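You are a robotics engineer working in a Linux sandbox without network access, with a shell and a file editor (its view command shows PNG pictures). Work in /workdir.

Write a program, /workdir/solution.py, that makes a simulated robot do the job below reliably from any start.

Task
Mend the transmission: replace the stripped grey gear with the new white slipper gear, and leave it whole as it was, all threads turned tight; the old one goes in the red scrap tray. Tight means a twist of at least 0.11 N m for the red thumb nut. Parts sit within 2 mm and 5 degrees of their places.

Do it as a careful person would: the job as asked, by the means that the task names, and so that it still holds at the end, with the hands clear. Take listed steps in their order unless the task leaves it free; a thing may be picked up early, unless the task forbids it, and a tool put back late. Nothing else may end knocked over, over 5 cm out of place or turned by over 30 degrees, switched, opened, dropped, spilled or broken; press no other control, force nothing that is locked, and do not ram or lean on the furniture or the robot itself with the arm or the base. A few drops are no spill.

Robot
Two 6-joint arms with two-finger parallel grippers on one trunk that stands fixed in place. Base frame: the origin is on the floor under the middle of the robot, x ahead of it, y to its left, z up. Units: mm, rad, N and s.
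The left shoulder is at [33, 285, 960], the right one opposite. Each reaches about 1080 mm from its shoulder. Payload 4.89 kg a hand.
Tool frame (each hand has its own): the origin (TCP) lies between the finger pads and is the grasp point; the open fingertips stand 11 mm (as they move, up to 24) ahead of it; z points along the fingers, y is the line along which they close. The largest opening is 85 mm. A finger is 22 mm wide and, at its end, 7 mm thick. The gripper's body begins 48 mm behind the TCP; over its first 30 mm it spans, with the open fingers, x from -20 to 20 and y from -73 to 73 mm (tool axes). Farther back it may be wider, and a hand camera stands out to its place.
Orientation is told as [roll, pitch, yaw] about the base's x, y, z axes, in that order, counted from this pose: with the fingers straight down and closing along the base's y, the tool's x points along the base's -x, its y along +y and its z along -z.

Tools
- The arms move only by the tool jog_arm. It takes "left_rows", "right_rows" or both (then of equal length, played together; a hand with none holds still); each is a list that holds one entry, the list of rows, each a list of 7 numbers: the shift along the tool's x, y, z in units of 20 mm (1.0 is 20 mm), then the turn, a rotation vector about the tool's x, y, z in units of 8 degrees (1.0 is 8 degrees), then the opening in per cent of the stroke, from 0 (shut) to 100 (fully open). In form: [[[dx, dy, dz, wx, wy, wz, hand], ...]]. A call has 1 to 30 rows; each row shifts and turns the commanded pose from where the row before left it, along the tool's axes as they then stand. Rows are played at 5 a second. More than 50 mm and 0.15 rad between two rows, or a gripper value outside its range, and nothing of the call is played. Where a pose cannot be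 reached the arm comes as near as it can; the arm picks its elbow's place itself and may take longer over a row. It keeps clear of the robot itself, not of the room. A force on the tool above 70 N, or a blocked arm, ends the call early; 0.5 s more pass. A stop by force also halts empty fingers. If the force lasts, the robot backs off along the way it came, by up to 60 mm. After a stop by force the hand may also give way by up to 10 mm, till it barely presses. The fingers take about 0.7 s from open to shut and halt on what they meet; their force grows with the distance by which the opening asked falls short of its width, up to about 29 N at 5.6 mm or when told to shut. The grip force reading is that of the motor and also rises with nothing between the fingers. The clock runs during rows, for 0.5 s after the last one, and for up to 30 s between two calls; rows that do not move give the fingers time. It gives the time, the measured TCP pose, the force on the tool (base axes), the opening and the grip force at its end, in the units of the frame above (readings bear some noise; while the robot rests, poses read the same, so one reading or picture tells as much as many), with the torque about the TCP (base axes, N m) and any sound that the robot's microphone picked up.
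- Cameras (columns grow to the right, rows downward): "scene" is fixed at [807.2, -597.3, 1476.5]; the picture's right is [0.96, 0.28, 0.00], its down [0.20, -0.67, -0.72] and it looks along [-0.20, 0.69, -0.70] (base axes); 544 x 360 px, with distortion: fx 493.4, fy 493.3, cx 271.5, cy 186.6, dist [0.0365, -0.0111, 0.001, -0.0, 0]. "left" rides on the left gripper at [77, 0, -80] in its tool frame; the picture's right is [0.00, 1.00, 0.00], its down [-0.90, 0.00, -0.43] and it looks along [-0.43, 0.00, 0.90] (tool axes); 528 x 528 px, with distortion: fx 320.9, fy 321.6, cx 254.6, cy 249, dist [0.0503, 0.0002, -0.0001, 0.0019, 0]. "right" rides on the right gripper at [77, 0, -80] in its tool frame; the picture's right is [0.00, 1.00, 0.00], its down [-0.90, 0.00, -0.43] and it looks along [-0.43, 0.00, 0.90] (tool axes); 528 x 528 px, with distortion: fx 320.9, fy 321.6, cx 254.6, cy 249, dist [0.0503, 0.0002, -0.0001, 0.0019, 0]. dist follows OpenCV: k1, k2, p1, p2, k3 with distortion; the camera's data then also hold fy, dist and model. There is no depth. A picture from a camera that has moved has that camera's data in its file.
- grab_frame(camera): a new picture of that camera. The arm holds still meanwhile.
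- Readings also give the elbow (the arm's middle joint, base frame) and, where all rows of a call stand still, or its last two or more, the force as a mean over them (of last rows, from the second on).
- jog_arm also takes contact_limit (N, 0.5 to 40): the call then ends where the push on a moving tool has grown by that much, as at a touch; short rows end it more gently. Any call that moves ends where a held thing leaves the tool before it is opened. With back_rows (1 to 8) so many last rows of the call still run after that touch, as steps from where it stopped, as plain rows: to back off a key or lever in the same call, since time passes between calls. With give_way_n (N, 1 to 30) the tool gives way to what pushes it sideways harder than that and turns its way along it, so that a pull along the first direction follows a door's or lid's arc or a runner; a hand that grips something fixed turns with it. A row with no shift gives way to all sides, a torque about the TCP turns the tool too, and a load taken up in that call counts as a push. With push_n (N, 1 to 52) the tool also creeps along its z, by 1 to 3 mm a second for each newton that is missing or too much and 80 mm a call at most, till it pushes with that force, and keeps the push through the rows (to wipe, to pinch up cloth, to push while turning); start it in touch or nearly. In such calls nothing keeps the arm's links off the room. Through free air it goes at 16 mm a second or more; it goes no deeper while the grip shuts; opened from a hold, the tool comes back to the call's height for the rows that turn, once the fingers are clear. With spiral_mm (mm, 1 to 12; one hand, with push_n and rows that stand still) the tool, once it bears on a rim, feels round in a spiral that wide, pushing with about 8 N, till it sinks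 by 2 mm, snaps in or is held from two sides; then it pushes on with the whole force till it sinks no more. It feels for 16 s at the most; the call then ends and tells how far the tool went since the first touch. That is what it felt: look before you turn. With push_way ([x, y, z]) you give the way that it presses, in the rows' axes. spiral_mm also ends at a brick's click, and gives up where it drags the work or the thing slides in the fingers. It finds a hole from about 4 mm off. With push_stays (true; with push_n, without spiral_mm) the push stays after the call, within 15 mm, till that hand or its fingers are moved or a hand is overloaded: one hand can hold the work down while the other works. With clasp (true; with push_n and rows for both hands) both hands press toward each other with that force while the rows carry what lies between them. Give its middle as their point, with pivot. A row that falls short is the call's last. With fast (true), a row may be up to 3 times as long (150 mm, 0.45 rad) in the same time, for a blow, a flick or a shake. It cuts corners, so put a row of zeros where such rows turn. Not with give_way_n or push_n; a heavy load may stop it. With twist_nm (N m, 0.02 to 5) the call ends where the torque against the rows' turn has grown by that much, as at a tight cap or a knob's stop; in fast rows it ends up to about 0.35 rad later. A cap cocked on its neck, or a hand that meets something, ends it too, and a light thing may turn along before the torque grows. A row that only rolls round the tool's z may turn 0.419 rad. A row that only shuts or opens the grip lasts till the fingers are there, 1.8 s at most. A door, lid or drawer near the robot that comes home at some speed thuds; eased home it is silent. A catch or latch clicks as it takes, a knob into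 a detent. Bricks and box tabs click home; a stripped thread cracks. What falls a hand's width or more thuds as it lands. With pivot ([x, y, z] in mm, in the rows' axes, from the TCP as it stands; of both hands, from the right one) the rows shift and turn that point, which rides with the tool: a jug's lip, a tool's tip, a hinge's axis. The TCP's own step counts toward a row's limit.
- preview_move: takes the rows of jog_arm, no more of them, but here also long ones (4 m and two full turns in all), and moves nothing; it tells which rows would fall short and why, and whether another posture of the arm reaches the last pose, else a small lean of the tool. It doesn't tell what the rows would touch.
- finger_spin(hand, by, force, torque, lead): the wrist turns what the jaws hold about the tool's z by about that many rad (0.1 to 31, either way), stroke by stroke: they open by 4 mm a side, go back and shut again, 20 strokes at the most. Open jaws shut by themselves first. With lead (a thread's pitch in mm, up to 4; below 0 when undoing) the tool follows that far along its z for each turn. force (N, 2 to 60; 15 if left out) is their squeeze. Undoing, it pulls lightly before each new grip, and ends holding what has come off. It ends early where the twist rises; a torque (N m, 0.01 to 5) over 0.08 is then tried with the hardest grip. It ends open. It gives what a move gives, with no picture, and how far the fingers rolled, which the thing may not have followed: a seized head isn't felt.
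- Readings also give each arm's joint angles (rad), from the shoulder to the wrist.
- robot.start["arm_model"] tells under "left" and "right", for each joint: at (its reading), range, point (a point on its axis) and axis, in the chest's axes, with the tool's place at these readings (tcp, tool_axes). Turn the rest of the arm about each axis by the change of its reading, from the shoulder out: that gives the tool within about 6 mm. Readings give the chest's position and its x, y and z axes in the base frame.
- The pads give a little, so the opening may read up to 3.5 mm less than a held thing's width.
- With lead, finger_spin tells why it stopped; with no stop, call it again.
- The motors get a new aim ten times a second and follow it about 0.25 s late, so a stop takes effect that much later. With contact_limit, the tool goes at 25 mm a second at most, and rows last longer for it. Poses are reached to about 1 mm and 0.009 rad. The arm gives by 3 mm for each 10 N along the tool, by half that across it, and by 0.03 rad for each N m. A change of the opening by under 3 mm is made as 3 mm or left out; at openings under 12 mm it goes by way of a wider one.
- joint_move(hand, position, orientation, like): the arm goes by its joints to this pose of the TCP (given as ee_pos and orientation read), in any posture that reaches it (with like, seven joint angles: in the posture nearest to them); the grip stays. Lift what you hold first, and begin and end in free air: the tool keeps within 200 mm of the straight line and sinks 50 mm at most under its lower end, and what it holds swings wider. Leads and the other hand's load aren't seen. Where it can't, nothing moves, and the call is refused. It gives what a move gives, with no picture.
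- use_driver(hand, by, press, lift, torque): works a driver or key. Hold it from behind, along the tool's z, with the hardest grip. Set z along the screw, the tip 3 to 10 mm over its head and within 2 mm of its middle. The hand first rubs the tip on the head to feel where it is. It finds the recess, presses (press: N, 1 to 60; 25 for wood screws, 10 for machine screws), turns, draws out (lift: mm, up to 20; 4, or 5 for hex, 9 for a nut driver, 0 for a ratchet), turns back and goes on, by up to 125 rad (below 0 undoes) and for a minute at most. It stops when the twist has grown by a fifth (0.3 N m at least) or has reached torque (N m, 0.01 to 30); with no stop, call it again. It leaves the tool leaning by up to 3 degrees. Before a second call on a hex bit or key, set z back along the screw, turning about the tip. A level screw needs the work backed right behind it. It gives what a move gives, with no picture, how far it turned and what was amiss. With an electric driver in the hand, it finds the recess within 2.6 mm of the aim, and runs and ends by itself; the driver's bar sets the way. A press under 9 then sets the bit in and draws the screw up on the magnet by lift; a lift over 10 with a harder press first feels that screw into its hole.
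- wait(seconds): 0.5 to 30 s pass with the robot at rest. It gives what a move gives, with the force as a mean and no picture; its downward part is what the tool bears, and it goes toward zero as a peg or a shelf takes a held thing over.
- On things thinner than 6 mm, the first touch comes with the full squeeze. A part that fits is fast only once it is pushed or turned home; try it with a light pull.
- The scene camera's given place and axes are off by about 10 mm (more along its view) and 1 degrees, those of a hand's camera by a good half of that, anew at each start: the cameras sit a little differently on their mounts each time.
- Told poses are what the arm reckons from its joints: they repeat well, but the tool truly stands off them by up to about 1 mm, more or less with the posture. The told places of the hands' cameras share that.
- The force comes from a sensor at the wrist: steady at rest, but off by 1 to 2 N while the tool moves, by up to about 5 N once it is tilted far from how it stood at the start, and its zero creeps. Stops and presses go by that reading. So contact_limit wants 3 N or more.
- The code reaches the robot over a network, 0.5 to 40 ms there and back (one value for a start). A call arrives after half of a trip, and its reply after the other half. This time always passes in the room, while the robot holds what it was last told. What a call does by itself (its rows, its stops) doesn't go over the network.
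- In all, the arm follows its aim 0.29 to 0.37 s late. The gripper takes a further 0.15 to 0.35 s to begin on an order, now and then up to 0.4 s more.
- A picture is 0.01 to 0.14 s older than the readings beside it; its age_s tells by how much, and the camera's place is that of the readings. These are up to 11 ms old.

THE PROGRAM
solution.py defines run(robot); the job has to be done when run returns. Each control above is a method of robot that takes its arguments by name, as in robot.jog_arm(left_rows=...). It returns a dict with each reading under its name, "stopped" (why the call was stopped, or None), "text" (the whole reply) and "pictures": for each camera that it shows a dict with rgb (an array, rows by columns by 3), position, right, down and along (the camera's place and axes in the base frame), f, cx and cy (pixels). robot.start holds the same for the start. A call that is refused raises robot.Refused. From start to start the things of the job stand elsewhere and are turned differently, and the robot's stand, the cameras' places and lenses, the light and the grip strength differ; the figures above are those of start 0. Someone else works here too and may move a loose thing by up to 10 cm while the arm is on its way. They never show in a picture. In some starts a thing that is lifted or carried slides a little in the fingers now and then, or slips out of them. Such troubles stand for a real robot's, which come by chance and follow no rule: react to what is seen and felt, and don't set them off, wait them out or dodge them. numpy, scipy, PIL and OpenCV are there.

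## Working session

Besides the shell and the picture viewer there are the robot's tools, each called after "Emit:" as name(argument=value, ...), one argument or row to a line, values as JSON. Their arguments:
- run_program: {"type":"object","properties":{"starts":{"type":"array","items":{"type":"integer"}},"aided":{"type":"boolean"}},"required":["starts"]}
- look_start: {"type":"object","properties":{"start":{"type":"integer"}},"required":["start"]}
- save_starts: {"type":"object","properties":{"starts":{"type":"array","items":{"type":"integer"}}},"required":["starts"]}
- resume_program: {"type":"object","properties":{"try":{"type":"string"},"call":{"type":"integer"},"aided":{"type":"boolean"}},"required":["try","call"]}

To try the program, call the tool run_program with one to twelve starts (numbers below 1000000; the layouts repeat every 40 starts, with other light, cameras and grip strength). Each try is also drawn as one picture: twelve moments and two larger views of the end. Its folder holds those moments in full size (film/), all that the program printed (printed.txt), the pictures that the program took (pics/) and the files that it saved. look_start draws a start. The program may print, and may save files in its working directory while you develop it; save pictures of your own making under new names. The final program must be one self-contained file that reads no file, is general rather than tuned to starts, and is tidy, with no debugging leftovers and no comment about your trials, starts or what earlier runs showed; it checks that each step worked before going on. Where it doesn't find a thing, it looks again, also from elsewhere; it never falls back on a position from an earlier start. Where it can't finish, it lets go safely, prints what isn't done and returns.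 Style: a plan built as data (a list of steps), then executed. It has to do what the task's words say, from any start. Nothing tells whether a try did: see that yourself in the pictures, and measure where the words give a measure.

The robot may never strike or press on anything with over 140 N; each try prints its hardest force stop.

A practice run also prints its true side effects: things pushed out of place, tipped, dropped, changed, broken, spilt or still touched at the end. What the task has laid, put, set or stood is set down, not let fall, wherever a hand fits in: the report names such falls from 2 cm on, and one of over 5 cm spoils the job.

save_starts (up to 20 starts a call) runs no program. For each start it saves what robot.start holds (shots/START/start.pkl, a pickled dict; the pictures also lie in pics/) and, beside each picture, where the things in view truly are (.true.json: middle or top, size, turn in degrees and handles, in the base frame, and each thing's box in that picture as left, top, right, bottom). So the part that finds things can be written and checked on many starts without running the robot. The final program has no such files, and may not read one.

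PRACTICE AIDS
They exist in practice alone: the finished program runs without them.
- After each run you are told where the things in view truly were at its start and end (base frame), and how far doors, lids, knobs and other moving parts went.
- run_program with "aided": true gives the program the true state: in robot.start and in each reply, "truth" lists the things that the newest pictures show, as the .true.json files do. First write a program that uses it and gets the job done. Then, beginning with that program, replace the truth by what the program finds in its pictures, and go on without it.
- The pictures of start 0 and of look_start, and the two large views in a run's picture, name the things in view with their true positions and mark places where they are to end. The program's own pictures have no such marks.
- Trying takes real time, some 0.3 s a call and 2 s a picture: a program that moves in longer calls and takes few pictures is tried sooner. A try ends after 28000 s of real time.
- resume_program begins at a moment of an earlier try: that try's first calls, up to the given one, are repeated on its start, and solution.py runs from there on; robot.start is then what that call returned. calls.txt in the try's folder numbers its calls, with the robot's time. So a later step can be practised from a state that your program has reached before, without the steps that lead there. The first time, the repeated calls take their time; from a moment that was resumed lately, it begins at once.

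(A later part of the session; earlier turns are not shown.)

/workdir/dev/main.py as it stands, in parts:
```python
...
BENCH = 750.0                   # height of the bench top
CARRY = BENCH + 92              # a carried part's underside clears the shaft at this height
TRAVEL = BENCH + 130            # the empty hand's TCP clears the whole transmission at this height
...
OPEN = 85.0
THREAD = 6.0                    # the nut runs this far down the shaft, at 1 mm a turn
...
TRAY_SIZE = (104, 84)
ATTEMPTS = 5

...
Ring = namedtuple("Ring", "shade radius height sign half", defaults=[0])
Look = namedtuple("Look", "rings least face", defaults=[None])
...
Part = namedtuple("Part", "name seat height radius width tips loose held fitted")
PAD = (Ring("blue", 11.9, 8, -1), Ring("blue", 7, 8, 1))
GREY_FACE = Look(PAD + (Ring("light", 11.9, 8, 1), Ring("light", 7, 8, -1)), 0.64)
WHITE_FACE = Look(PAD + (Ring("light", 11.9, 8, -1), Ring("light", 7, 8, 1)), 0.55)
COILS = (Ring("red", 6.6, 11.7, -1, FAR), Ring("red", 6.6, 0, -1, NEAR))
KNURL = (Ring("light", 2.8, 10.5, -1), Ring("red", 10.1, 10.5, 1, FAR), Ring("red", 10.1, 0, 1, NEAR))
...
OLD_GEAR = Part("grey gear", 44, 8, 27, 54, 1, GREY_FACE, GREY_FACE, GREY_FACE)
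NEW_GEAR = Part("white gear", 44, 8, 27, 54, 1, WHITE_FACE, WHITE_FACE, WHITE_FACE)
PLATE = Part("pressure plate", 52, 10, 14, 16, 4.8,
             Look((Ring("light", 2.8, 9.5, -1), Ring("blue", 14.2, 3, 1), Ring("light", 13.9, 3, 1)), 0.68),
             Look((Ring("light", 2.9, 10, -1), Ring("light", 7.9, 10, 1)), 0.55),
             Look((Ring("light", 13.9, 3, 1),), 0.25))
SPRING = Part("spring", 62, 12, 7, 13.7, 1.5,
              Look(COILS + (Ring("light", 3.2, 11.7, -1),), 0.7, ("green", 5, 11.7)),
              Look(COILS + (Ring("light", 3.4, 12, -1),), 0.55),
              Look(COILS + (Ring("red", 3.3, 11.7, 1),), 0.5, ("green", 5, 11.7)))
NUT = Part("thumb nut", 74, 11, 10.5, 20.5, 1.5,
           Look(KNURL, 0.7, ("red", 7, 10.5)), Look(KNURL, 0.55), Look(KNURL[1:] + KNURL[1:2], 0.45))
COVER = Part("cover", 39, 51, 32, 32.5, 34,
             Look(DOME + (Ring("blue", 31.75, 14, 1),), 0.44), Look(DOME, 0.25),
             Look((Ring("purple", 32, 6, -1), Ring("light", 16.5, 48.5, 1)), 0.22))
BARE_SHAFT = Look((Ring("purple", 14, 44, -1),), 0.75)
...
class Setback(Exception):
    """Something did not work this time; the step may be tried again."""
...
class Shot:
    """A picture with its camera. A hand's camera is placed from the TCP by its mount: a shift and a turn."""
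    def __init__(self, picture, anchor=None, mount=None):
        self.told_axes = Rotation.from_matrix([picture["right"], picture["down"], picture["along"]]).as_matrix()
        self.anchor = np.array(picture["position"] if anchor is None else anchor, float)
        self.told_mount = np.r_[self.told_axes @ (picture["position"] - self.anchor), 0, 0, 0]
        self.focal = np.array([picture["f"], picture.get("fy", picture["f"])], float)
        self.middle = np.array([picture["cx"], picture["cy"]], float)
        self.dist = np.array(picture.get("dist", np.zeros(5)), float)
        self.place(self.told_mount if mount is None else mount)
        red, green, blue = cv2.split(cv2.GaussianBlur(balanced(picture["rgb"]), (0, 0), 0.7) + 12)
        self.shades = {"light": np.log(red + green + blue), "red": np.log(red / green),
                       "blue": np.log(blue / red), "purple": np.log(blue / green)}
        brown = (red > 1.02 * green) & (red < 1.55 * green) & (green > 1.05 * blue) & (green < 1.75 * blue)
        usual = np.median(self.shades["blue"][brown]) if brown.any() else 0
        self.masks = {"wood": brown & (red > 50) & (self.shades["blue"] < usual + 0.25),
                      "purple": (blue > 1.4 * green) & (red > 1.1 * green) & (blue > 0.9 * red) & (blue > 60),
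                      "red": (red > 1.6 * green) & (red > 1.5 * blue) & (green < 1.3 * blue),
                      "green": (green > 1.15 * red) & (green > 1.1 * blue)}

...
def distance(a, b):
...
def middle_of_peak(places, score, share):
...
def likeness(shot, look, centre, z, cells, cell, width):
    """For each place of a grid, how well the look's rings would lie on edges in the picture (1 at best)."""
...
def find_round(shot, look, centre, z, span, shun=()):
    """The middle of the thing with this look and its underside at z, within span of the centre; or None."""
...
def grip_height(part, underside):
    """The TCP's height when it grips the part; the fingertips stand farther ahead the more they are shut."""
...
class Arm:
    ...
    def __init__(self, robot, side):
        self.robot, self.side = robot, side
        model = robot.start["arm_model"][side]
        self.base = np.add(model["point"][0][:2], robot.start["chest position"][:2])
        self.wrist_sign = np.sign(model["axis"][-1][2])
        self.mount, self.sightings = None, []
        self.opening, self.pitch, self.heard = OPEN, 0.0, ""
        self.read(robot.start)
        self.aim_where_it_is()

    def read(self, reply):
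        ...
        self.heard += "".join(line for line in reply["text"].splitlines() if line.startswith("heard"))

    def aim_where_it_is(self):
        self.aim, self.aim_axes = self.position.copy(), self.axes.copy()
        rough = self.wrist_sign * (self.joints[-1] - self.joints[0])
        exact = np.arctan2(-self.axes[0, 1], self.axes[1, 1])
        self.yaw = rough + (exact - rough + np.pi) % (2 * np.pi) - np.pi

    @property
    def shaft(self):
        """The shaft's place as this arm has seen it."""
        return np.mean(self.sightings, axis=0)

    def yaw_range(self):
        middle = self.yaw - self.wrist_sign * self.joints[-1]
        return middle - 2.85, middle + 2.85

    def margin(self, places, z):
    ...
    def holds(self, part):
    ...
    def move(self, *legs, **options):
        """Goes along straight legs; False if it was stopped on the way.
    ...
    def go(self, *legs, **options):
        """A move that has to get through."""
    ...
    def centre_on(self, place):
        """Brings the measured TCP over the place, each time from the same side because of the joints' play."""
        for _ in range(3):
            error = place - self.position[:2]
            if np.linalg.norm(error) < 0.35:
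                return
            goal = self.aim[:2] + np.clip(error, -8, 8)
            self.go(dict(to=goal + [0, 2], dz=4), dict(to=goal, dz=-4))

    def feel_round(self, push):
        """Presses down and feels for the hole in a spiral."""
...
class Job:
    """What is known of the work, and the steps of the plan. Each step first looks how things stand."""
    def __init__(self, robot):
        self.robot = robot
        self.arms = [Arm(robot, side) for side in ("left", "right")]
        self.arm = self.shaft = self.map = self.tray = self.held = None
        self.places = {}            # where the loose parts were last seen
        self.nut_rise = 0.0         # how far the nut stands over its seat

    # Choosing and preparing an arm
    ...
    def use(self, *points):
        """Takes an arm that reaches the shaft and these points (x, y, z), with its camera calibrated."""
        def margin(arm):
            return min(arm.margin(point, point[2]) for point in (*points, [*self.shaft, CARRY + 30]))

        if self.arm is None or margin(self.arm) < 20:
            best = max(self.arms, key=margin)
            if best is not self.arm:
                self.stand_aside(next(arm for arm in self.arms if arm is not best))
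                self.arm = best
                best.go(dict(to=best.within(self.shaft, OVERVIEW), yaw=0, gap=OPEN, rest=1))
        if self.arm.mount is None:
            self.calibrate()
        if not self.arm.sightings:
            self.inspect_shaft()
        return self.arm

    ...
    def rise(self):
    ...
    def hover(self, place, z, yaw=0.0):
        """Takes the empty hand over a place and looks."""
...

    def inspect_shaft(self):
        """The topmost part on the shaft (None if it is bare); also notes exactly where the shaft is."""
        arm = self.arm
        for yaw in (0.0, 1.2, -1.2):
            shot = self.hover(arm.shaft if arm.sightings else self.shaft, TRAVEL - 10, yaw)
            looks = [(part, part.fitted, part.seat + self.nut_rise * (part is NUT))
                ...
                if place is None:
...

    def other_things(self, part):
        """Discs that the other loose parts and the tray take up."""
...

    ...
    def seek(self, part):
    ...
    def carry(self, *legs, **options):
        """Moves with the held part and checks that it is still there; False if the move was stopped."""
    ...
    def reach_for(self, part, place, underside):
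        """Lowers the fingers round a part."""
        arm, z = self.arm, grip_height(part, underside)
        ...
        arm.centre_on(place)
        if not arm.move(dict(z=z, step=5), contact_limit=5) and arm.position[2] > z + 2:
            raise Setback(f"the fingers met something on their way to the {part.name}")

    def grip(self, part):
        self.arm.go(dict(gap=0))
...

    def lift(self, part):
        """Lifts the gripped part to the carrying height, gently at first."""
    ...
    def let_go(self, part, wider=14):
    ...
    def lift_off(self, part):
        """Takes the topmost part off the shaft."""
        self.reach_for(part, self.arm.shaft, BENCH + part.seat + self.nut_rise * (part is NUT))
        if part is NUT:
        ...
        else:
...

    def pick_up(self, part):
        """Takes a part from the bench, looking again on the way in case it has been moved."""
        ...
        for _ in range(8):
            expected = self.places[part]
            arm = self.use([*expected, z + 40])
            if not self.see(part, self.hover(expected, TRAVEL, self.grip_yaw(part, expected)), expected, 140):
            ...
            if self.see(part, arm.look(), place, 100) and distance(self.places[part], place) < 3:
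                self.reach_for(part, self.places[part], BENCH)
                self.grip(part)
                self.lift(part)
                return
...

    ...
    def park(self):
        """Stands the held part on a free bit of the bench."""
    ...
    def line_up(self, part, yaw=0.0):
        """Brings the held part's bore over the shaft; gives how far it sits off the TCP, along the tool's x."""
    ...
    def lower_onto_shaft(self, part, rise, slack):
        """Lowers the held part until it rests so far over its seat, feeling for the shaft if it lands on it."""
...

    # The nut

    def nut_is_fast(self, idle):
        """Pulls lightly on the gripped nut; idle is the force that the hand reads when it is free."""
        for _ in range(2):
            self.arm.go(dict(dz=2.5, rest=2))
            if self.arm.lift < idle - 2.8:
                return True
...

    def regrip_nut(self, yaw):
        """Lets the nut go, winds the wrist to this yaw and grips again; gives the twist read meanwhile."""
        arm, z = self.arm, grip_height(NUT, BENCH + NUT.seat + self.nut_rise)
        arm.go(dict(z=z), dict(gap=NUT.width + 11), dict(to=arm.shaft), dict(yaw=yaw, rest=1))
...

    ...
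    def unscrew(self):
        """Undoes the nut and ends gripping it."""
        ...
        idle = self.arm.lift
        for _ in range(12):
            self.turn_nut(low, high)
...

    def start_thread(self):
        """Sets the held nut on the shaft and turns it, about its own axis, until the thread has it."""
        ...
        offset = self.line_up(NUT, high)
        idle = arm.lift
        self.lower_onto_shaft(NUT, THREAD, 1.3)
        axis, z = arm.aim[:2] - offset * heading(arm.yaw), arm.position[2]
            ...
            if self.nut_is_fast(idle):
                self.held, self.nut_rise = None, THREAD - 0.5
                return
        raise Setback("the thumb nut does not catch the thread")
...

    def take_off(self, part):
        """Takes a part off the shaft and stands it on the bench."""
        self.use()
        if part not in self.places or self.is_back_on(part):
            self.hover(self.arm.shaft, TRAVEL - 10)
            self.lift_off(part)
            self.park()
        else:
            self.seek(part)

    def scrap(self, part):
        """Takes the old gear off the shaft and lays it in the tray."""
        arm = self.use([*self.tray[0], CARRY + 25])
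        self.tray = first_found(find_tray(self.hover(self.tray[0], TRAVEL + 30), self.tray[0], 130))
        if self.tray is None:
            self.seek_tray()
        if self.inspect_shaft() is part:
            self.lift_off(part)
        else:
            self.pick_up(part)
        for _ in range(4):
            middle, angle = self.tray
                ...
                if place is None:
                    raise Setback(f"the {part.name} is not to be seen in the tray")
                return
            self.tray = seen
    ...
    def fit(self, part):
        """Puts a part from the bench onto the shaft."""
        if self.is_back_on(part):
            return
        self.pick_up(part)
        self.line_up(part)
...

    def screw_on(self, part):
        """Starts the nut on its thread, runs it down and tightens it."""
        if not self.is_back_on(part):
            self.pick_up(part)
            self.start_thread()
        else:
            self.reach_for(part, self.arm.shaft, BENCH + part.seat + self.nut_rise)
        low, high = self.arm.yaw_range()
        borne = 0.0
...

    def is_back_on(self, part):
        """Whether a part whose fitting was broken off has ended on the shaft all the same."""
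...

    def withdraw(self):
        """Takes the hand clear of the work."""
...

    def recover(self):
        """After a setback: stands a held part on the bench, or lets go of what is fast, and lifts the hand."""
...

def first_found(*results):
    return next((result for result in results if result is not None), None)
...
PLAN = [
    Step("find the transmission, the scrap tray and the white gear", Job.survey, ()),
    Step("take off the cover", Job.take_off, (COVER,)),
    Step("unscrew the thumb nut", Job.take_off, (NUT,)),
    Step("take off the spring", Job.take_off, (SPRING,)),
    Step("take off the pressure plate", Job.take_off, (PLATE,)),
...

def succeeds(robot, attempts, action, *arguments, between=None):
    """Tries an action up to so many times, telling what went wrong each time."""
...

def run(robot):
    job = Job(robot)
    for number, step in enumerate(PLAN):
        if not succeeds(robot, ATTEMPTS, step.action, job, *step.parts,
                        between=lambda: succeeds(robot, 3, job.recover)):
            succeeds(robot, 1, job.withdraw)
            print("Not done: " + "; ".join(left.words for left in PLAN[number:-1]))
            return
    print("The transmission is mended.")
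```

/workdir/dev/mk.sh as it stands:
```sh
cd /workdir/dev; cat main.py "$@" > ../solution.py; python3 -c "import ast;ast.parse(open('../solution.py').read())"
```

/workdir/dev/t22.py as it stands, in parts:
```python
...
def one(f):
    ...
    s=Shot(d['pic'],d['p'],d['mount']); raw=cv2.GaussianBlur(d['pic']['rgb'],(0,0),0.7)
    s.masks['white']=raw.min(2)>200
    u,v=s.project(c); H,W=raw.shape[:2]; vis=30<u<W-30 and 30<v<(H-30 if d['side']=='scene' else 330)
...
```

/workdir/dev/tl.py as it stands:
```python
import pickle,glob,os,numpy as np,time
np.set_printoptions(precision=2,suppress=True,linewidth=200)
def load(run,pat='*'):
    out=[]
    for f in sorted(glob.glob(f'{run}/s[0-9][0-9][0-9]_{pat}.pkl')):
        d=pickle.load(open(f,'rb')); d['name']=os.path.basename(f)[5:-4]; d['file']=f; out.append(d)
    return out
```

```bash
cd /workdir/dev; sed -i "s/s.masks\['white'\]=raw.min(2)>200/s.masks['white']=cv2.GaussianBlur(balanced(d['pic']['rgb']),(0,0),0.7).min(2)>140/" t22.py; python3 t22.py; python3 t23.py | head -8
cat > t24.py <<'E'
import sys; sys.path.insert(0,'/workdir/dev')
from main import *
from tl import *
def sc(s,l,c,z,span):
    p,v=likeness(s,l,c,z,int(span/0.2),0.2,min(1.5*np.linalg.norm(s.position-[*c[:2],z])/s.focal[0],2.0)); return round(float(v.max()),2),middle_of_peak(p,v,0.85)
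for r in sorted(glob.glob('/workdir/runs/01[459]_*')):
    ds=load(r,'fit-line_up*')[:1]+load(r,'fit-confirm*')[:1]
    out=r[14:]
    for d in ds:
        s=Shot(d['pic'],d['p'],d['mount']); c=np.array(d['truth']['new'][0])
        z=d['p'][2]-grip_height(NEW_GEAR,0) if 'line_up' in d['name'] else BENCH+44
        a=sc(s,WHITE_FACE,c,z,4); out+=' | %.2f'%a[0]
        for l in ([Ring("light",26.0,8,1)],[Ring("light",25.5,8,1)],[Ring("purple",26.5,8,-1)] if z<800 else [Ring("light",2.8,8,-1)]):
            b=sc(s,Look(l,0),c,z,4); out+='  %.2f %s'%(b[0],(b[1]-a[1]).round(1))
    if ds: print(out)
E
python3 t24.py
```

```text
197
pad hand 112 true pct [0.07 0.24 0.45 0.74 0.88] false [0.54 0.55 0.55 0.57 0.58]
pad scene 41 true pct [0.17 0.23 0.27 0.39 0.6 ] false [0.47 0.48 0.5  0.5  0.5 ]
out hand 112 true pct [0.24 0.7  0.76 0.82 0.9 ] false [0.45 0.5  0.51 0.52 0.52]
out scene 41 true pct [0.33 0.7  0.72 0.79 0.87] false [0.43 0.43 0.45 0.45 0.48]
out2 hand 112 true pct [0.16 0.82 0.86 0.92 0.97] false [0.57 0.59 0.62 0.64 0.7 ]
out2 scene 41 true pct [0.44 0.8  0.86 0.89 0.92] false [0.57 0.57 0.59 0.62 0.69]
all hand 112 true pct [0.19 0.61 0.73 0.83 0.89] false [0.41 0.41 0.41 0.41 0.46]
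all scene 41 true pct [0.21 0.55 0.64 0.72 0.75] false [0.33 0.34 0.34 0.38 0.61]
014_start40 | 0.90  0.67 [-0.1  0.1]  0.53 [0.1 0.4]  0.97 [-0.4 -0.3] | 0.77  0.69 [-0.1 -0.3]  0.53 [-1.4 -0.9]  0.67 [-2.3 -0.3]
014_start41 | 0.94  0.80 [0.2 0.1]  0.67 [ 0.3 -0. ]  0.98 [-0.3 -0.2] | 0.84  0.90 [ 0.  -0.1]  0.77 [ 0.1 -0.1]  0.88 [-1.7 -0.2]
014_start48 | 0.94  0.74 [0.1 0.1]  0.76 [0.  0.1]  0.98 [-0.3 -0.3] | 0.83  0.77 [-0.2 -0.3]  0.57 [-1.  -0.6]  0.75 [-1.7 -0.3]
014_start53 | 0.94  0.73 [0.3 0.2]  0.69 [0.3 0.2]  0.99 [-0.4 -0.1] | 0.83  0.87 [ 0.  -0.3]  0.76 [ 0.1 -0.2]  0.79 [-1.9 -0.2]
015_start43 | 0.95  0.78 [0.1 0. ]  0.64 [0.1 0.1]  0.98 [-0.5 -0.3] | 0.84  0.94 [ 0.  -0.1]  0.84 [ 0.  -0.1]  0.84 [-2.  -0.3]
015_start47 | 0.93  0.77 [0.  0.3]  0.71 [0.1 0.4]  0.98 [-0.4 -0.2] | 0.83  0.87 [ 0.1 -0.2]  0.73 [ 0.1 -0.2]  0.78 [-1.8 -0.1]
015_start49 | 0.93  0.80 [0.1 0.1]  0.65 [ 0.2 -0.1]  0.98 [-0.6 -0.2] | 0.81  0.78 [ 0.2 -0.2]  0.63 [ 0.2 -0.3]  0.78 [-2.  -0.1]
015_start51 | 0.94  0.75 [0.1 0.1]  0.60 [0.2 0. ]  0.98 [-0.5 -0.3] | 0.83  0.89 [ 0.1 -0.2]  0.73 [ 0.1 -0.2]  0.79 [-1.4 -0.3]
015_start52 | 0.94  0.81 [ 0. -0.]  0.73 [-0.1 -0. ]  0.98 [-0.3 -0.2] | 0.83  0.90 [ 0.1 -0.2]  0.75 [ 0.2 -0.2]  0.87 [-1.5 -0.2]
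015_start54 | 0.93  0.80 [0.2 0.2]  0.72 [0.2 0.2]  0.98 [-0.3 -0.2] | 0.82  0.90 [ 0.  -0.1]  0.82 [ 0.1 -0.1]  0.86 [-2.  -0.1]
015_start55 | 0.94  0.65 [0.  0.2]  0.61 [0.2 0.3]  0.98 [-0.5 -0.2] | 0.82  0.78 [-0.  -0.4]  0.61 [ 0.1 -0.6]  0.80 [-2.3 -0.1]
015_start56 | 0.94  0.82 [0.1 0. ]  0.69 [ 0.1 -0. ]  0.99 [-0.4 -0.3] | 0.84  0.91 [-0.  -0.2]  0.80 [-0.  -0.2]  0.82 [-2.1 -0.2]
015_start57 | 0.93  0.74 [0.2 0. ]  0.69 [0.2 0.1]  0.98 [-0.5 -0.2] | 0.82  0.87 [ 0.1 -0.2]  0.75 [ 0.1 -0.3]  0.83 [-2.1 -0.1]
015_start59 | 0.91  0.55 [0.1 0.2]  0.45 [1.  0.3]  0.97 [-0.9 -0.5] | 0.78  0.72 [-0.1 -0.4]  0.54 [-0.3 -0.7]  0.69 [-2.4 -0.3]
015_start60 | 0.93  0.55 [0.4 0.4]  0.55 [1.2 0.5]  0.95 [-0.6 -0.2] | 0.81  0.77 [-0.4 -0. ]  0.57 [ 0.2 -0. ]  0.75 [-2.4  0.1]
019_start101 | 0.93  0.74 [0.2 0.1]  0.65 [0.2 0.2]  0.98 [-0.4 -0.2] | 0.82  0.73 [ 0.  -0.3]  0.56 [-0.  -0.3]  0.77 [-2.5 -0.2]
019_start103 | 0.94  0.67 [0.1 0. ]  0.57 [ 0.1 -0.1]  0.98 [-0.6 -0.2] | 0.83  0.82 [ 0.  -0.4]  0.68 [-0.  -0.4]  0.84 [-1.8 -0.1]
019_start119 | 0.94  0.75 [0.1 0.3]  0.65 [0.1 0.1]  0.98 [-0.6 -0.3] | 0.84  0.89 [ 0.1 -0.1]  0.75 [ 0.1 -0.1]  0.85 [-1.9 -0.2]
019_start121 | 0.94  0.80 [0.2 0.1]  0.65 [0.3 0.1]  0.99 [-0.4 -0.4] | 0.82  0.82 [ 0.  -0.2]  0.64 [-0.  -0.4]  0.77 [-1.  -0.2]
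019_start124 | 0.93  0.73 [0.1 0. ]  0.57 [ 0.2 -0. ]  0.98 [-0.6 -0.3] | 0.84  0.87 [ 0.  -0.3]  0.75 [ 0.  -0.2]  0.77 [-2.3 -0.4]
019_start125 | 0.92  0.65 [0.  0.4]  0.54 [0.2 0.2]  0.97 [-0.6 -0.5] | 0.79  0.76 [ 0.  -0.3]  0.58 [ 0.  -0.3]  0.76 [-1.8 -0.4]
019_start144 | 0.94  0.80 [-0.1  0.1]  0.65 [-0.1  0. ]  0.99 [-0.3 -0.2] | 0.85  0.91 [ 0.1 -0. ]  0.82 [ 0.1 -0. ]  0.83 [-2.3  0.1]
019_start156 | 0.90  0.55 [0.1 0. ]  0.46 [-0.1  0.1]  0.97 [-0.5 -0.5] | 0.79  0.61 [-0.5 -0.5]  0.48 [-2.  -1.1]  0.66 [-2.6 -0.5]
019_start25 | 0.87  0.62 [0.2 0. ]  0.49 [0.6 0.2]  0.98 [-0.5 -0.4] | 0.81  0.79 [ 0.1 -0.3]  0.58 [ 0.  -0.3]  0.75 [-1.  -0.2]
019_start50 | 0.94  0.66 [0.2 0.2]  0.53 [0.7 0.3]  0.99 [-0.4 -0.3] | 0.84  0.80 [-0.  -0.2]  0.63 [ 0.2 -0.1]  0.86 [-1.9 -0. ]
```

```bash
cd /workdir; cat > dev/scores.py <<'E'
import sys,re,glob,collections,numpy as np
D=collections.defaultdict(list)
for pat in sys.argv[1:]:
  for f in sorted(glob.glob(f'/workdir/runs/{pat}/log.txt')):
    where=''
    for l in open(f):
        m=re.search(r'pic \d+ (\S+)',l)
        if m: where=m.group(1)
        m=re.search(r'find (.*?) (None|\[.*\]) score (\S+)/(\S+) span (\S+)',l)
        if m and 'survey>hover' not in where and 'scene' not in where and 'seek' not in where: D[m.group(1),float(m.group(4))].append(float(m.group(3)))
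for (k,t),v in sorted(D.items()):
    v=np.array(v); print('%-24s thr %.2f n %3d'%(k,t,len(v)),'below',np.sort(v[v<t])[-4:],'above',np.sort(v[v>=t])[:5],'med %.2f'%np.median(v[v>=t] if (v>=t).any() else [0]))
E
python3 dev/scores.py '019*' '015*'; grep -n -B12 -A6 "in the way" runs/019_start37/log.txt | cut -c1-190 | head -40
```

```text
bare                     thr 0.75 n  31 below [0.14 0.18 0.21 0.66] above [0.89 0.9  0.9  0.9  0.92] med 0.91
box                      thr 0.40 n 222 below [] above [0.4  0.41 0.41 0.41 0.43] med 0.62
cover.fitted             thr 0.22 n  62 below [0.02 0.04 0.04 0.07] above [0.25 0.31 0.33 0.33 0.33] med 0.41
cover.held               thr 0.25 n  20 below [] above [0.25 0.27 0.28 0.29 0.3 ] med 0.31
cover.loose              thr 0.44 n  63 below [] above [0.57 0.58 0.58 0.58 0.59] med 0.64
grey gear.loose          thr 0.64 n  99 below [0.47 0.47 0.47 0.5 ] above [0.8  0.81 0.82 0.82 0.82] med 0.89
pressure plate.fitted    thr 0.25 n  23 below [] above [0.3  0.31 0.36 0.37 0.48] med 0.60
pressure plate.held      thr 0.55 n  21 below [] above [0.84 0.88 0.89 0.9  0.91] med 0.94
pressure plate.loose     thr 0.68 n  65 below [] above [0.79 0.82 0.83 0.84 0.86] med 0.95
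spring.fitted            thr 0.50 n  96 below [-0.   -0.   -0.    0.06] above [0.72 0.72 0.73 0.73 0.73] med 0.74
spring.held              thr 0.55 n  21 below [] above [0.84 0.84 0.85 0.85 0.86] med 0.89
spring.loose             thr 0.70 n  72 below [0.] above [0.97 0.97 0.97 0.97 0.97] med 0.98
thumb nut.fitted         thr 0.45 n 158 below [0.33 0.36 0.37 0.38] above [0.6  0.68 0.68 0.71 0.71] med 0.86
thumb nut.held           thr 0.55 n  21 below [] above [0.55 0.55 0.61 0.63 0.65] med 0.71
thumb nut.loose          thr 0.70 n 123 below [0.69 0.69 0.69 0.69] above [0.7  0.7  0.7  0.7  0.71] med 0.98
white gear.loose         thr 0.55 n 120 below [0.23 0.28 0.32 0.44] above [0.72 0.73 0.78 0.78 0.79] med 0.91
119-[167.5 #91] l take_off>hover>rise [650.5 160.4 879.8] yaw -0.40 gap 84.7 sq 0.1 f [-0.2  0.1 -0.1] tw -0.02 
120-[169.4 #92] l take_off>hover [686.   51.2 870.1] yaw 0.00 gap 84.7 sq 0.1 f [-0.2  0.4 -0.1] tw -0.01 
121-[169.4 #93]   pic 16 take_off>hover>look
122-[170.9 #94] l take_off>lift_off>reach_for [686.   51.2 870.1] yaw 0.00 gap 30.0 sq 0.1 f [0.2 0.3 0.3] tw -0.01 
123-[172.1 #95] l take_off>lift_off>reach_for>centre_on [686.7  49.9 870.6] yaw 0.00 gap 30.0 sq 0.0 f [-0.2 -0.1  0.1] tw -0.01 
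124-[173.2 #96] l take_off>lift_off>reach_for>centre_on [686.8  50.5 870.2] yaw 0.00 gap 30.0 sq 0.1 f [-0.3  0.2  0.1] tw -0.01 
125-[175.5 #97] l take_off>lift_off>reach_for [687.1  50.2 830.8] yaw 0.00 gap 30.0 sq 0.2 f [-0.2 -0.5  0.5] tw -0.02 
126-[176.8 #98] l take_off>lift_off>grip [687.2  50.3 831.3] yaw 0.00 gap 16.1 sq 34.9 f [ 0.2 -1.1  2.3] tw -0.01 
127-[178.7 #99] l take_off>lift_off>lift [686.9  50.1 870.7] yaw 0.00 gap 16.1 sq 34.9 f [0.3 0.1 0. ] tw -0.04 
128-[180.1 #100] l take_off>park [595.2 -21.6 870.4] yaw 0.00 gap 16.1 sq 35.2 f [0.4 0.3 0. ] tw -0.02 
129-[181.4 #101] l take_off>park>set_down [595.1 -22.  807.1] yaw 0.00 gap 16.1 sq 34.0 f [-0.3  0.3  0.4] tw -0.01 
130-[183.2 #102] l take_off>park>set_down [594.9 -21.8 787.2] yaw 0.00 gap 16.1 sq 34.8 f [0.2 0.1 1.5] tw -0.02 stopped in row 7 (left hand): TOUCH
131:[183.2 #102] SETBACK something is in the way under the pressure plate
132-[186.2 #103] l recover [594.6 -21.5 870.9] yaw 0.00 gap 16.1 sq 35.0 f [ 0.1  0.1 -0.2] tw -0.04 
133-[187.7 #104] l recover>park [750.9 -45.4 870.8] yaw -0.20 gap 16.1 sq 34.9 f [-0.7  0.2 -0.1] tw -0.04 
134-[189.1 #105] l recover>park>set_down [751.2 -45.5 807.1] yaw -0.20 gap 16.1 sq 35.2 f [0.1 0.  0.4] tw -0.01 
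135-[191.6 #106] l recover>park>set_down [751.4 -45.6 779.5] yaw -0.20 gap 16.1 sq 34.7 f [-0.2  0.3  1.6] tw -0.01 stopped in row 10 (left hand): TOUCH
136-[193.5 #107] l recover>park>set_down>let_go [751.1 -45.4 814.4] yaw -0.20 gap 29.5 sq 0.0 f [-0.5  0.2 -0.3] tw -0.03 
137-[195.4 #108] l recover>park>hover [751.2 -45.4 814.5] yaw -0.20 gap 85.2 sq 0.0 f [ 0.1  0.  -0.4] tw -0.04 
```

```bash
cd /workdir/dev; cp main.py main_v1.py; python3 - <<'E'
s=open('main.py').read()
def rep(a,b,n=1):
    global s
    assert s.count(a)>=1,a
    if n==1: assert s.count(a)==1,(s.count(a),a)
    s=s.replace(a,b)
def between(a,b,new):
    global s
    i=s.index(a); j=s.index(b,i); s=s[:i]+new+s[j:]
rep('ATTEMPTS = 5','ATTEMPTS = 7')
rep('''WHITE_FACE = Look(PAD + (Ring("light", 11.9, 8, -1), Ring("light", 7, 8, 1)), 0.55)
''','''TEETH, BORE = Ring("light", 26.1, 8, 1), Ring("light", 2.8, 8, -1)
''')
rep('''NEW_GEAR = Part("white gear", 44, 8, 27, 54, 1, WHITE_FACE, WHITE_FACE, WHITE_FACE)
''','''NEW_GEAR = Part("white gear", 44, 8, 27, 54, 1,
                Look((TEETH, BORE, Ring("blue", 26.5, 8, 1)), 0.6, ("white", 22, 8)),
                Look(PAD + (TEETH, BORE), 0.33), Look(PAD + (TEETH,), 0.22))
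''')
rep('Look(KNURL, 0.55), Look(KNURL[1:]','Look(KNURL, 0.42), Look(KNURL[1:]')
rep('''                      "green": (green > 1.15 * red) & (green > 1.1 * blue)}''','''                      "green": (green > 1.15 * red) & (green > 1.1 * blue),
                      "white": np.minimum(red, blue) > 152}''')
between('''    @property
    def shaft(self):''','    def yaw_range','')
rep('''        self.places = {}            # where the loose parts were last seen
        self.nut_rise = 0.0         # how far the nut stands over its seat
''','''        self.stack = [OLD_GEAR, PLATE, SPRING, NUT, COVER]      # what is on the shaft, from the bottom up
        self.places = {}                                        # where the loose parts were last seen
        self.nut_rise = 0.0                                     # how far the nut stands over its seat

    @property
    def axis(self):
        """The shaft's exact place, as the working arm has seen it."""
        return np.mean(self.arm.sightings or [self.shaft], axis=0)

    def seat_of(self, part):
        return BENCH + part.seat + self.nut_rise * (part is NUT)
''')
s=s.replace('self.arm.shaft','self.axis').replace('arm.shaft','self.axis')
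rep('''        if not self.arm.sightings:
            self.inspect_shaft()
''','''        if not self.arm.sightings and not self.sight_shaft():
            raise Setback("what is on the shaft cannot be made out")
''')
between('    def inspect_shaft(self):','    def other_things','''    def sight_shaft(self):
        """Whether the topmost part, or the bare shaft, is seen as expected; notes exactly where the shaft is."""
        top = self.stack[-1] if self.stack else None
        looks = [(part.fitted, self.seat_of(part)) for part in self.stack[-2 if top is COVER else -1:]]
        for yaw in (0.0, 1.2, -1.2):
            shot = self.hover(self.axis, TRAVEL - 10, yaw)
            seen = [find_round(shot, look, self.shaft, z, 4) for look, z in looks or [(BARE_SHAFT, BENCH)]]
            if all(place is not None for place in seen):
                if not self.arm.sightings or top in (None, COVER, OLD_GEAR, NEW_GEAR):
                    self.arm.sightings += seen[:1] * (3 if top is None else 1)
                return True
        return False

    def feel_for(self, part):
        """Whether the fingers find the part at its seat on the shaft."""
        arm = self.arm
        self.hover(self.axis, TRAVEL - 10)
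        if self.reach_for(part, self.axis, self.seat_of(part)):
            arm.go(dict(gap=part.width - 6))
        found = arm.holds(part)
        self.let_go(part)
        return found

''')
rep('''        """Lowers the fingers round a part."""''','''        """Lowers the open fingers round a part; False if they meet something on the way."""''')
between('''        if not arm.move(dict(z=z, step=5), contact_limit=5) and''','    def grip(self','''        return arm.move(dict(z=z, step=5), contact_limit=5) or arm.position[2] < z + 2

    def take_hold(self, part, place, underside):
        if not self.reach_for(part, place, underside):
            raise Setback(f"the fingers met something on their way to the {part.name}")
        self.grip(part)

''')
between('''        self.reach_for(part, self.axis, BENCH + part.seat + self.nut_rise * (part is NUT))''','    def pick_up','''        self.sight_shaft()
        self.take_hold(part, self.axis, self.seat_of(part))
        if part is NUT:
            self.unscrew()
        self.stack.remove(part)
        self.lift(part)

''')
rep('''                self.reach_for(part, self.places[part], BENCH)
                self.grip(part)
''','''                self.take_hold(part, self.places[part], BENCH)
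''')
rep('''            expected = self.places[part]
''','''            expected = self.places.get(part, self.shaft)
''')
rep('grip_height(NUT, BENCH + NUT.seat + self.nut_rise)','grip_height(NUT, self.seat_of(NUT))')
rep('''                self.held, self.nut_rise = None, THREAD - 0.5
                return''','''                self.nut_rise = THREAD - 0.5
                self.note_fitted(NUT)
                return''')
between('    def take_off(self, part):','    def scrap','''    def take_off(self, part):
        """Takes a part off the shaft and stands it on the bench."""
        if part in self.stack:
            self.use()
            self.lift_off(part)
            self.park()

''')
rep('''        arm = self.use([*self.tray[0], CARRY + 25])
''','''        self.use([*self.tray[0], CARRY + 25])
''')
rep('''        if self.inspect_shaft() is part:
            self.lift_off(part)
        else:
            self.pick_up(part)
''','''        if part in self.stack:
            self.lift_off(part)
        else:
            self.pick_up(part)
        arm = self.arm
''')
rep('''                    raise Setback(f"the {part.name} is not to be seen in the tray")
                return''','''                    raise Setback(f"the {part.name} is not to be seen in the tray")
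                return self.confirm(None)''')
between('''        if self.is_back_on(part):
            return
        self.pick_up(part)''','    def screw_on','''        self.put_on(part, 0)
        self.confirm(part)

''')
rep('''    # The nut
''','''    def put_on(self, part, rise):
        """Takes a part from the bench and leaves it on the shaft, so far over its seat."""
        if part not in self.stack:
            self.pick_up(part)
            self.line_up(part)
            self.lower_onto_shaft(part, rise, 4)
            self.note_fitted(part)
            self.let_go(part, 12)

    def note_fitted(self, part):
        self.held = None
        self.stack.append(part)
        self.places.pop(part, None)

    def confirm(self, part):
        if not self.sight_shaft() and not self.feel_for(part):
            raise Setback(f"the {part.name} is not on the shaft")

    # The nut
''')
rep('''                return self.confirm(None)''','''                self.sight_shaft()
                return''')
rep('''        if not self.is_back_on(part):
            self.pick_up(part)
            self.start_thread()
        else:
            self.reach_for(part, self.axis, BENCH + part.seat + self.nut_rise)
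''','''        if part in self.stack:
            self.sight_shaft()
            idle = self.arm.lift
            self.take_hold(part, self.axis, self.seat_of(part))
            if not self.nut_is_fast(idle):
                self.stack.remove(part)
                self.lift(part)
                self.start_thread()
        else:
            self.pick_up(part)
            self.start_thread()
''')
rep('''        if not self.is_back_on(part):
            self.pick_up(part)
            self.line_up(part)
            self.lower_onto_shaft(part, 1.5, 4)
            self.let_go(part)
''','''        self.put_on(part, 1.5)
''')
between('    def is_back_on(self, part):','    def withdraw','')
between('    def recover(self):','def first_found','''    # After a setback

    def free_the_hand(self):
        """Stands a held part on the bench, or lets go of what is not lifted, and raises the hand."""
        arm = self.arm
        if self.held:
            self.carry(dict(z=grip_height(self.held, CARRY), step=8))
            self.park()
        elif arm:
            arm.move(dict(gap=min(OPEN, arm.gap + 12) if arm.squeeze > 5 else arm.opening))
            self.rise()

    def recover(self, part=None):
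        """Frees the hand and finds out where the step's part has ended: on the shaft or on the bench."""
        self.free_the_hand()
        if part is None:
            return
        if distance(self.places.get(part, self.shaft), self.shaft) < 40:
            found = self.feel_for(part)
            self.stack = [other for other in self.stack if other is not part]
            if found:
                self.note_fitted(part)
                return
        self.seek(part)


''')
between('def succeeds(','@@END@@' if False else 'def run(robot)','''def succeeds(robot, attempts):
    """Makes one attempt after the other, each a list of calls, until one gets through; tells what went wrong."""
    for calls in attempts:
        try:
            for action, *arguments in calls:
                action(*arguments)
            return True
        except (Setback, robot.Refused, ValueError, cv2.error) as trouble:
            print(f"Setback: {trouble}")
    return False


''')
i=s.index('def run(robot)'); s=s[:i]+'''def run(robot):
    job = Job(robot)
    for number, step in enumerate(PLAN):
        work, mend = (step.action, job, *step.parts), (job.recover, *step.parts)
        if not succeeds(robot, [[work]] + [[mend, work]] * (ATTEMPTS - 1)):
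            succeeds(robot, [[(job.free_the_hand,), (job.withdraw,)]] * 3)
            print("Not done: " + "; ".join(left.words for left in PLAN[number:-1]))
            return
    print("The transmission is mended.")
'''
open('main.py','w').write(s)
E
grep -n "inspect_shaft\|is_back_on\|WHITE_FACE\|reach_for" main.py; python3 -c "import main"; python3 -m pyflakes main.py 2>&1 | head
```

```text
561:        if self.reach_for(part, self.axis, self.seat_of(part)):
633:    def reach_for(self, part, place, underside):
641:        if not self.reach_for(part, place, underside):
python3.13: No module named pyflakes
```

```bash
cd /workdir/dev; python3 - <<'E'
s=open('main.py').read()
def rep(a,b,n=1):
    global s
    assert s.count(a)==n,(s.count(a),a)
    s=s.replace(a,b)
rep('''            if np.linalg.norm(error) < 0.35:
                return
            goal = self.aim[:2] + np.clip(error, -8, 8)
            self.go(dict(to=goal + [0, 2], dz=4), dict(to=goal, dz=-4))
''','''            if np.linalg.norm(error) < 0.35:
                break
            goal = self.aim[:2] + np.clip(error, -8, 8)
            self.go(dict(to=goal + [0, 2], dz=4), dict(to=goal, dz=-4))
        self.free_lift = self.lift
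''')
rep('''        self.opening, self.pitch, self.heard = OPEN, 0.0, ""
''','''        self.opening, self.pitch, self.heard = OPEN, 0.0, ""
        self.free_lift = 0.0        # the upward force that the hand last read in free air
''')
rep('''    def nut_is_fast(self, idle):
        """Pulls lightly on the gripped nut; idle is the force that the hand reads when it is free."""''','''    def nut_is_fast(self):
        """Pulls lightly on the gripped nut to feel whether the thread holds it."""''')
rep('self.arm.lift < idle - 2.8','self.arm.lift < self.arm.free_lift - 2.8')
rep('''        idle = self.arm.lift
        for _ in range(12):''','''        for _ in range(12):''')
rep('''        idle = arm.lift
''','')
rep('''            idle = self.arm.lift
''','')
rep('nut_is_fast(idle)','nut_is_fast()',3)
open('main.py','w').write(s)
E
python3 -c "import main"; sh mk.sh wrap.py
```

```text
(no output)
```

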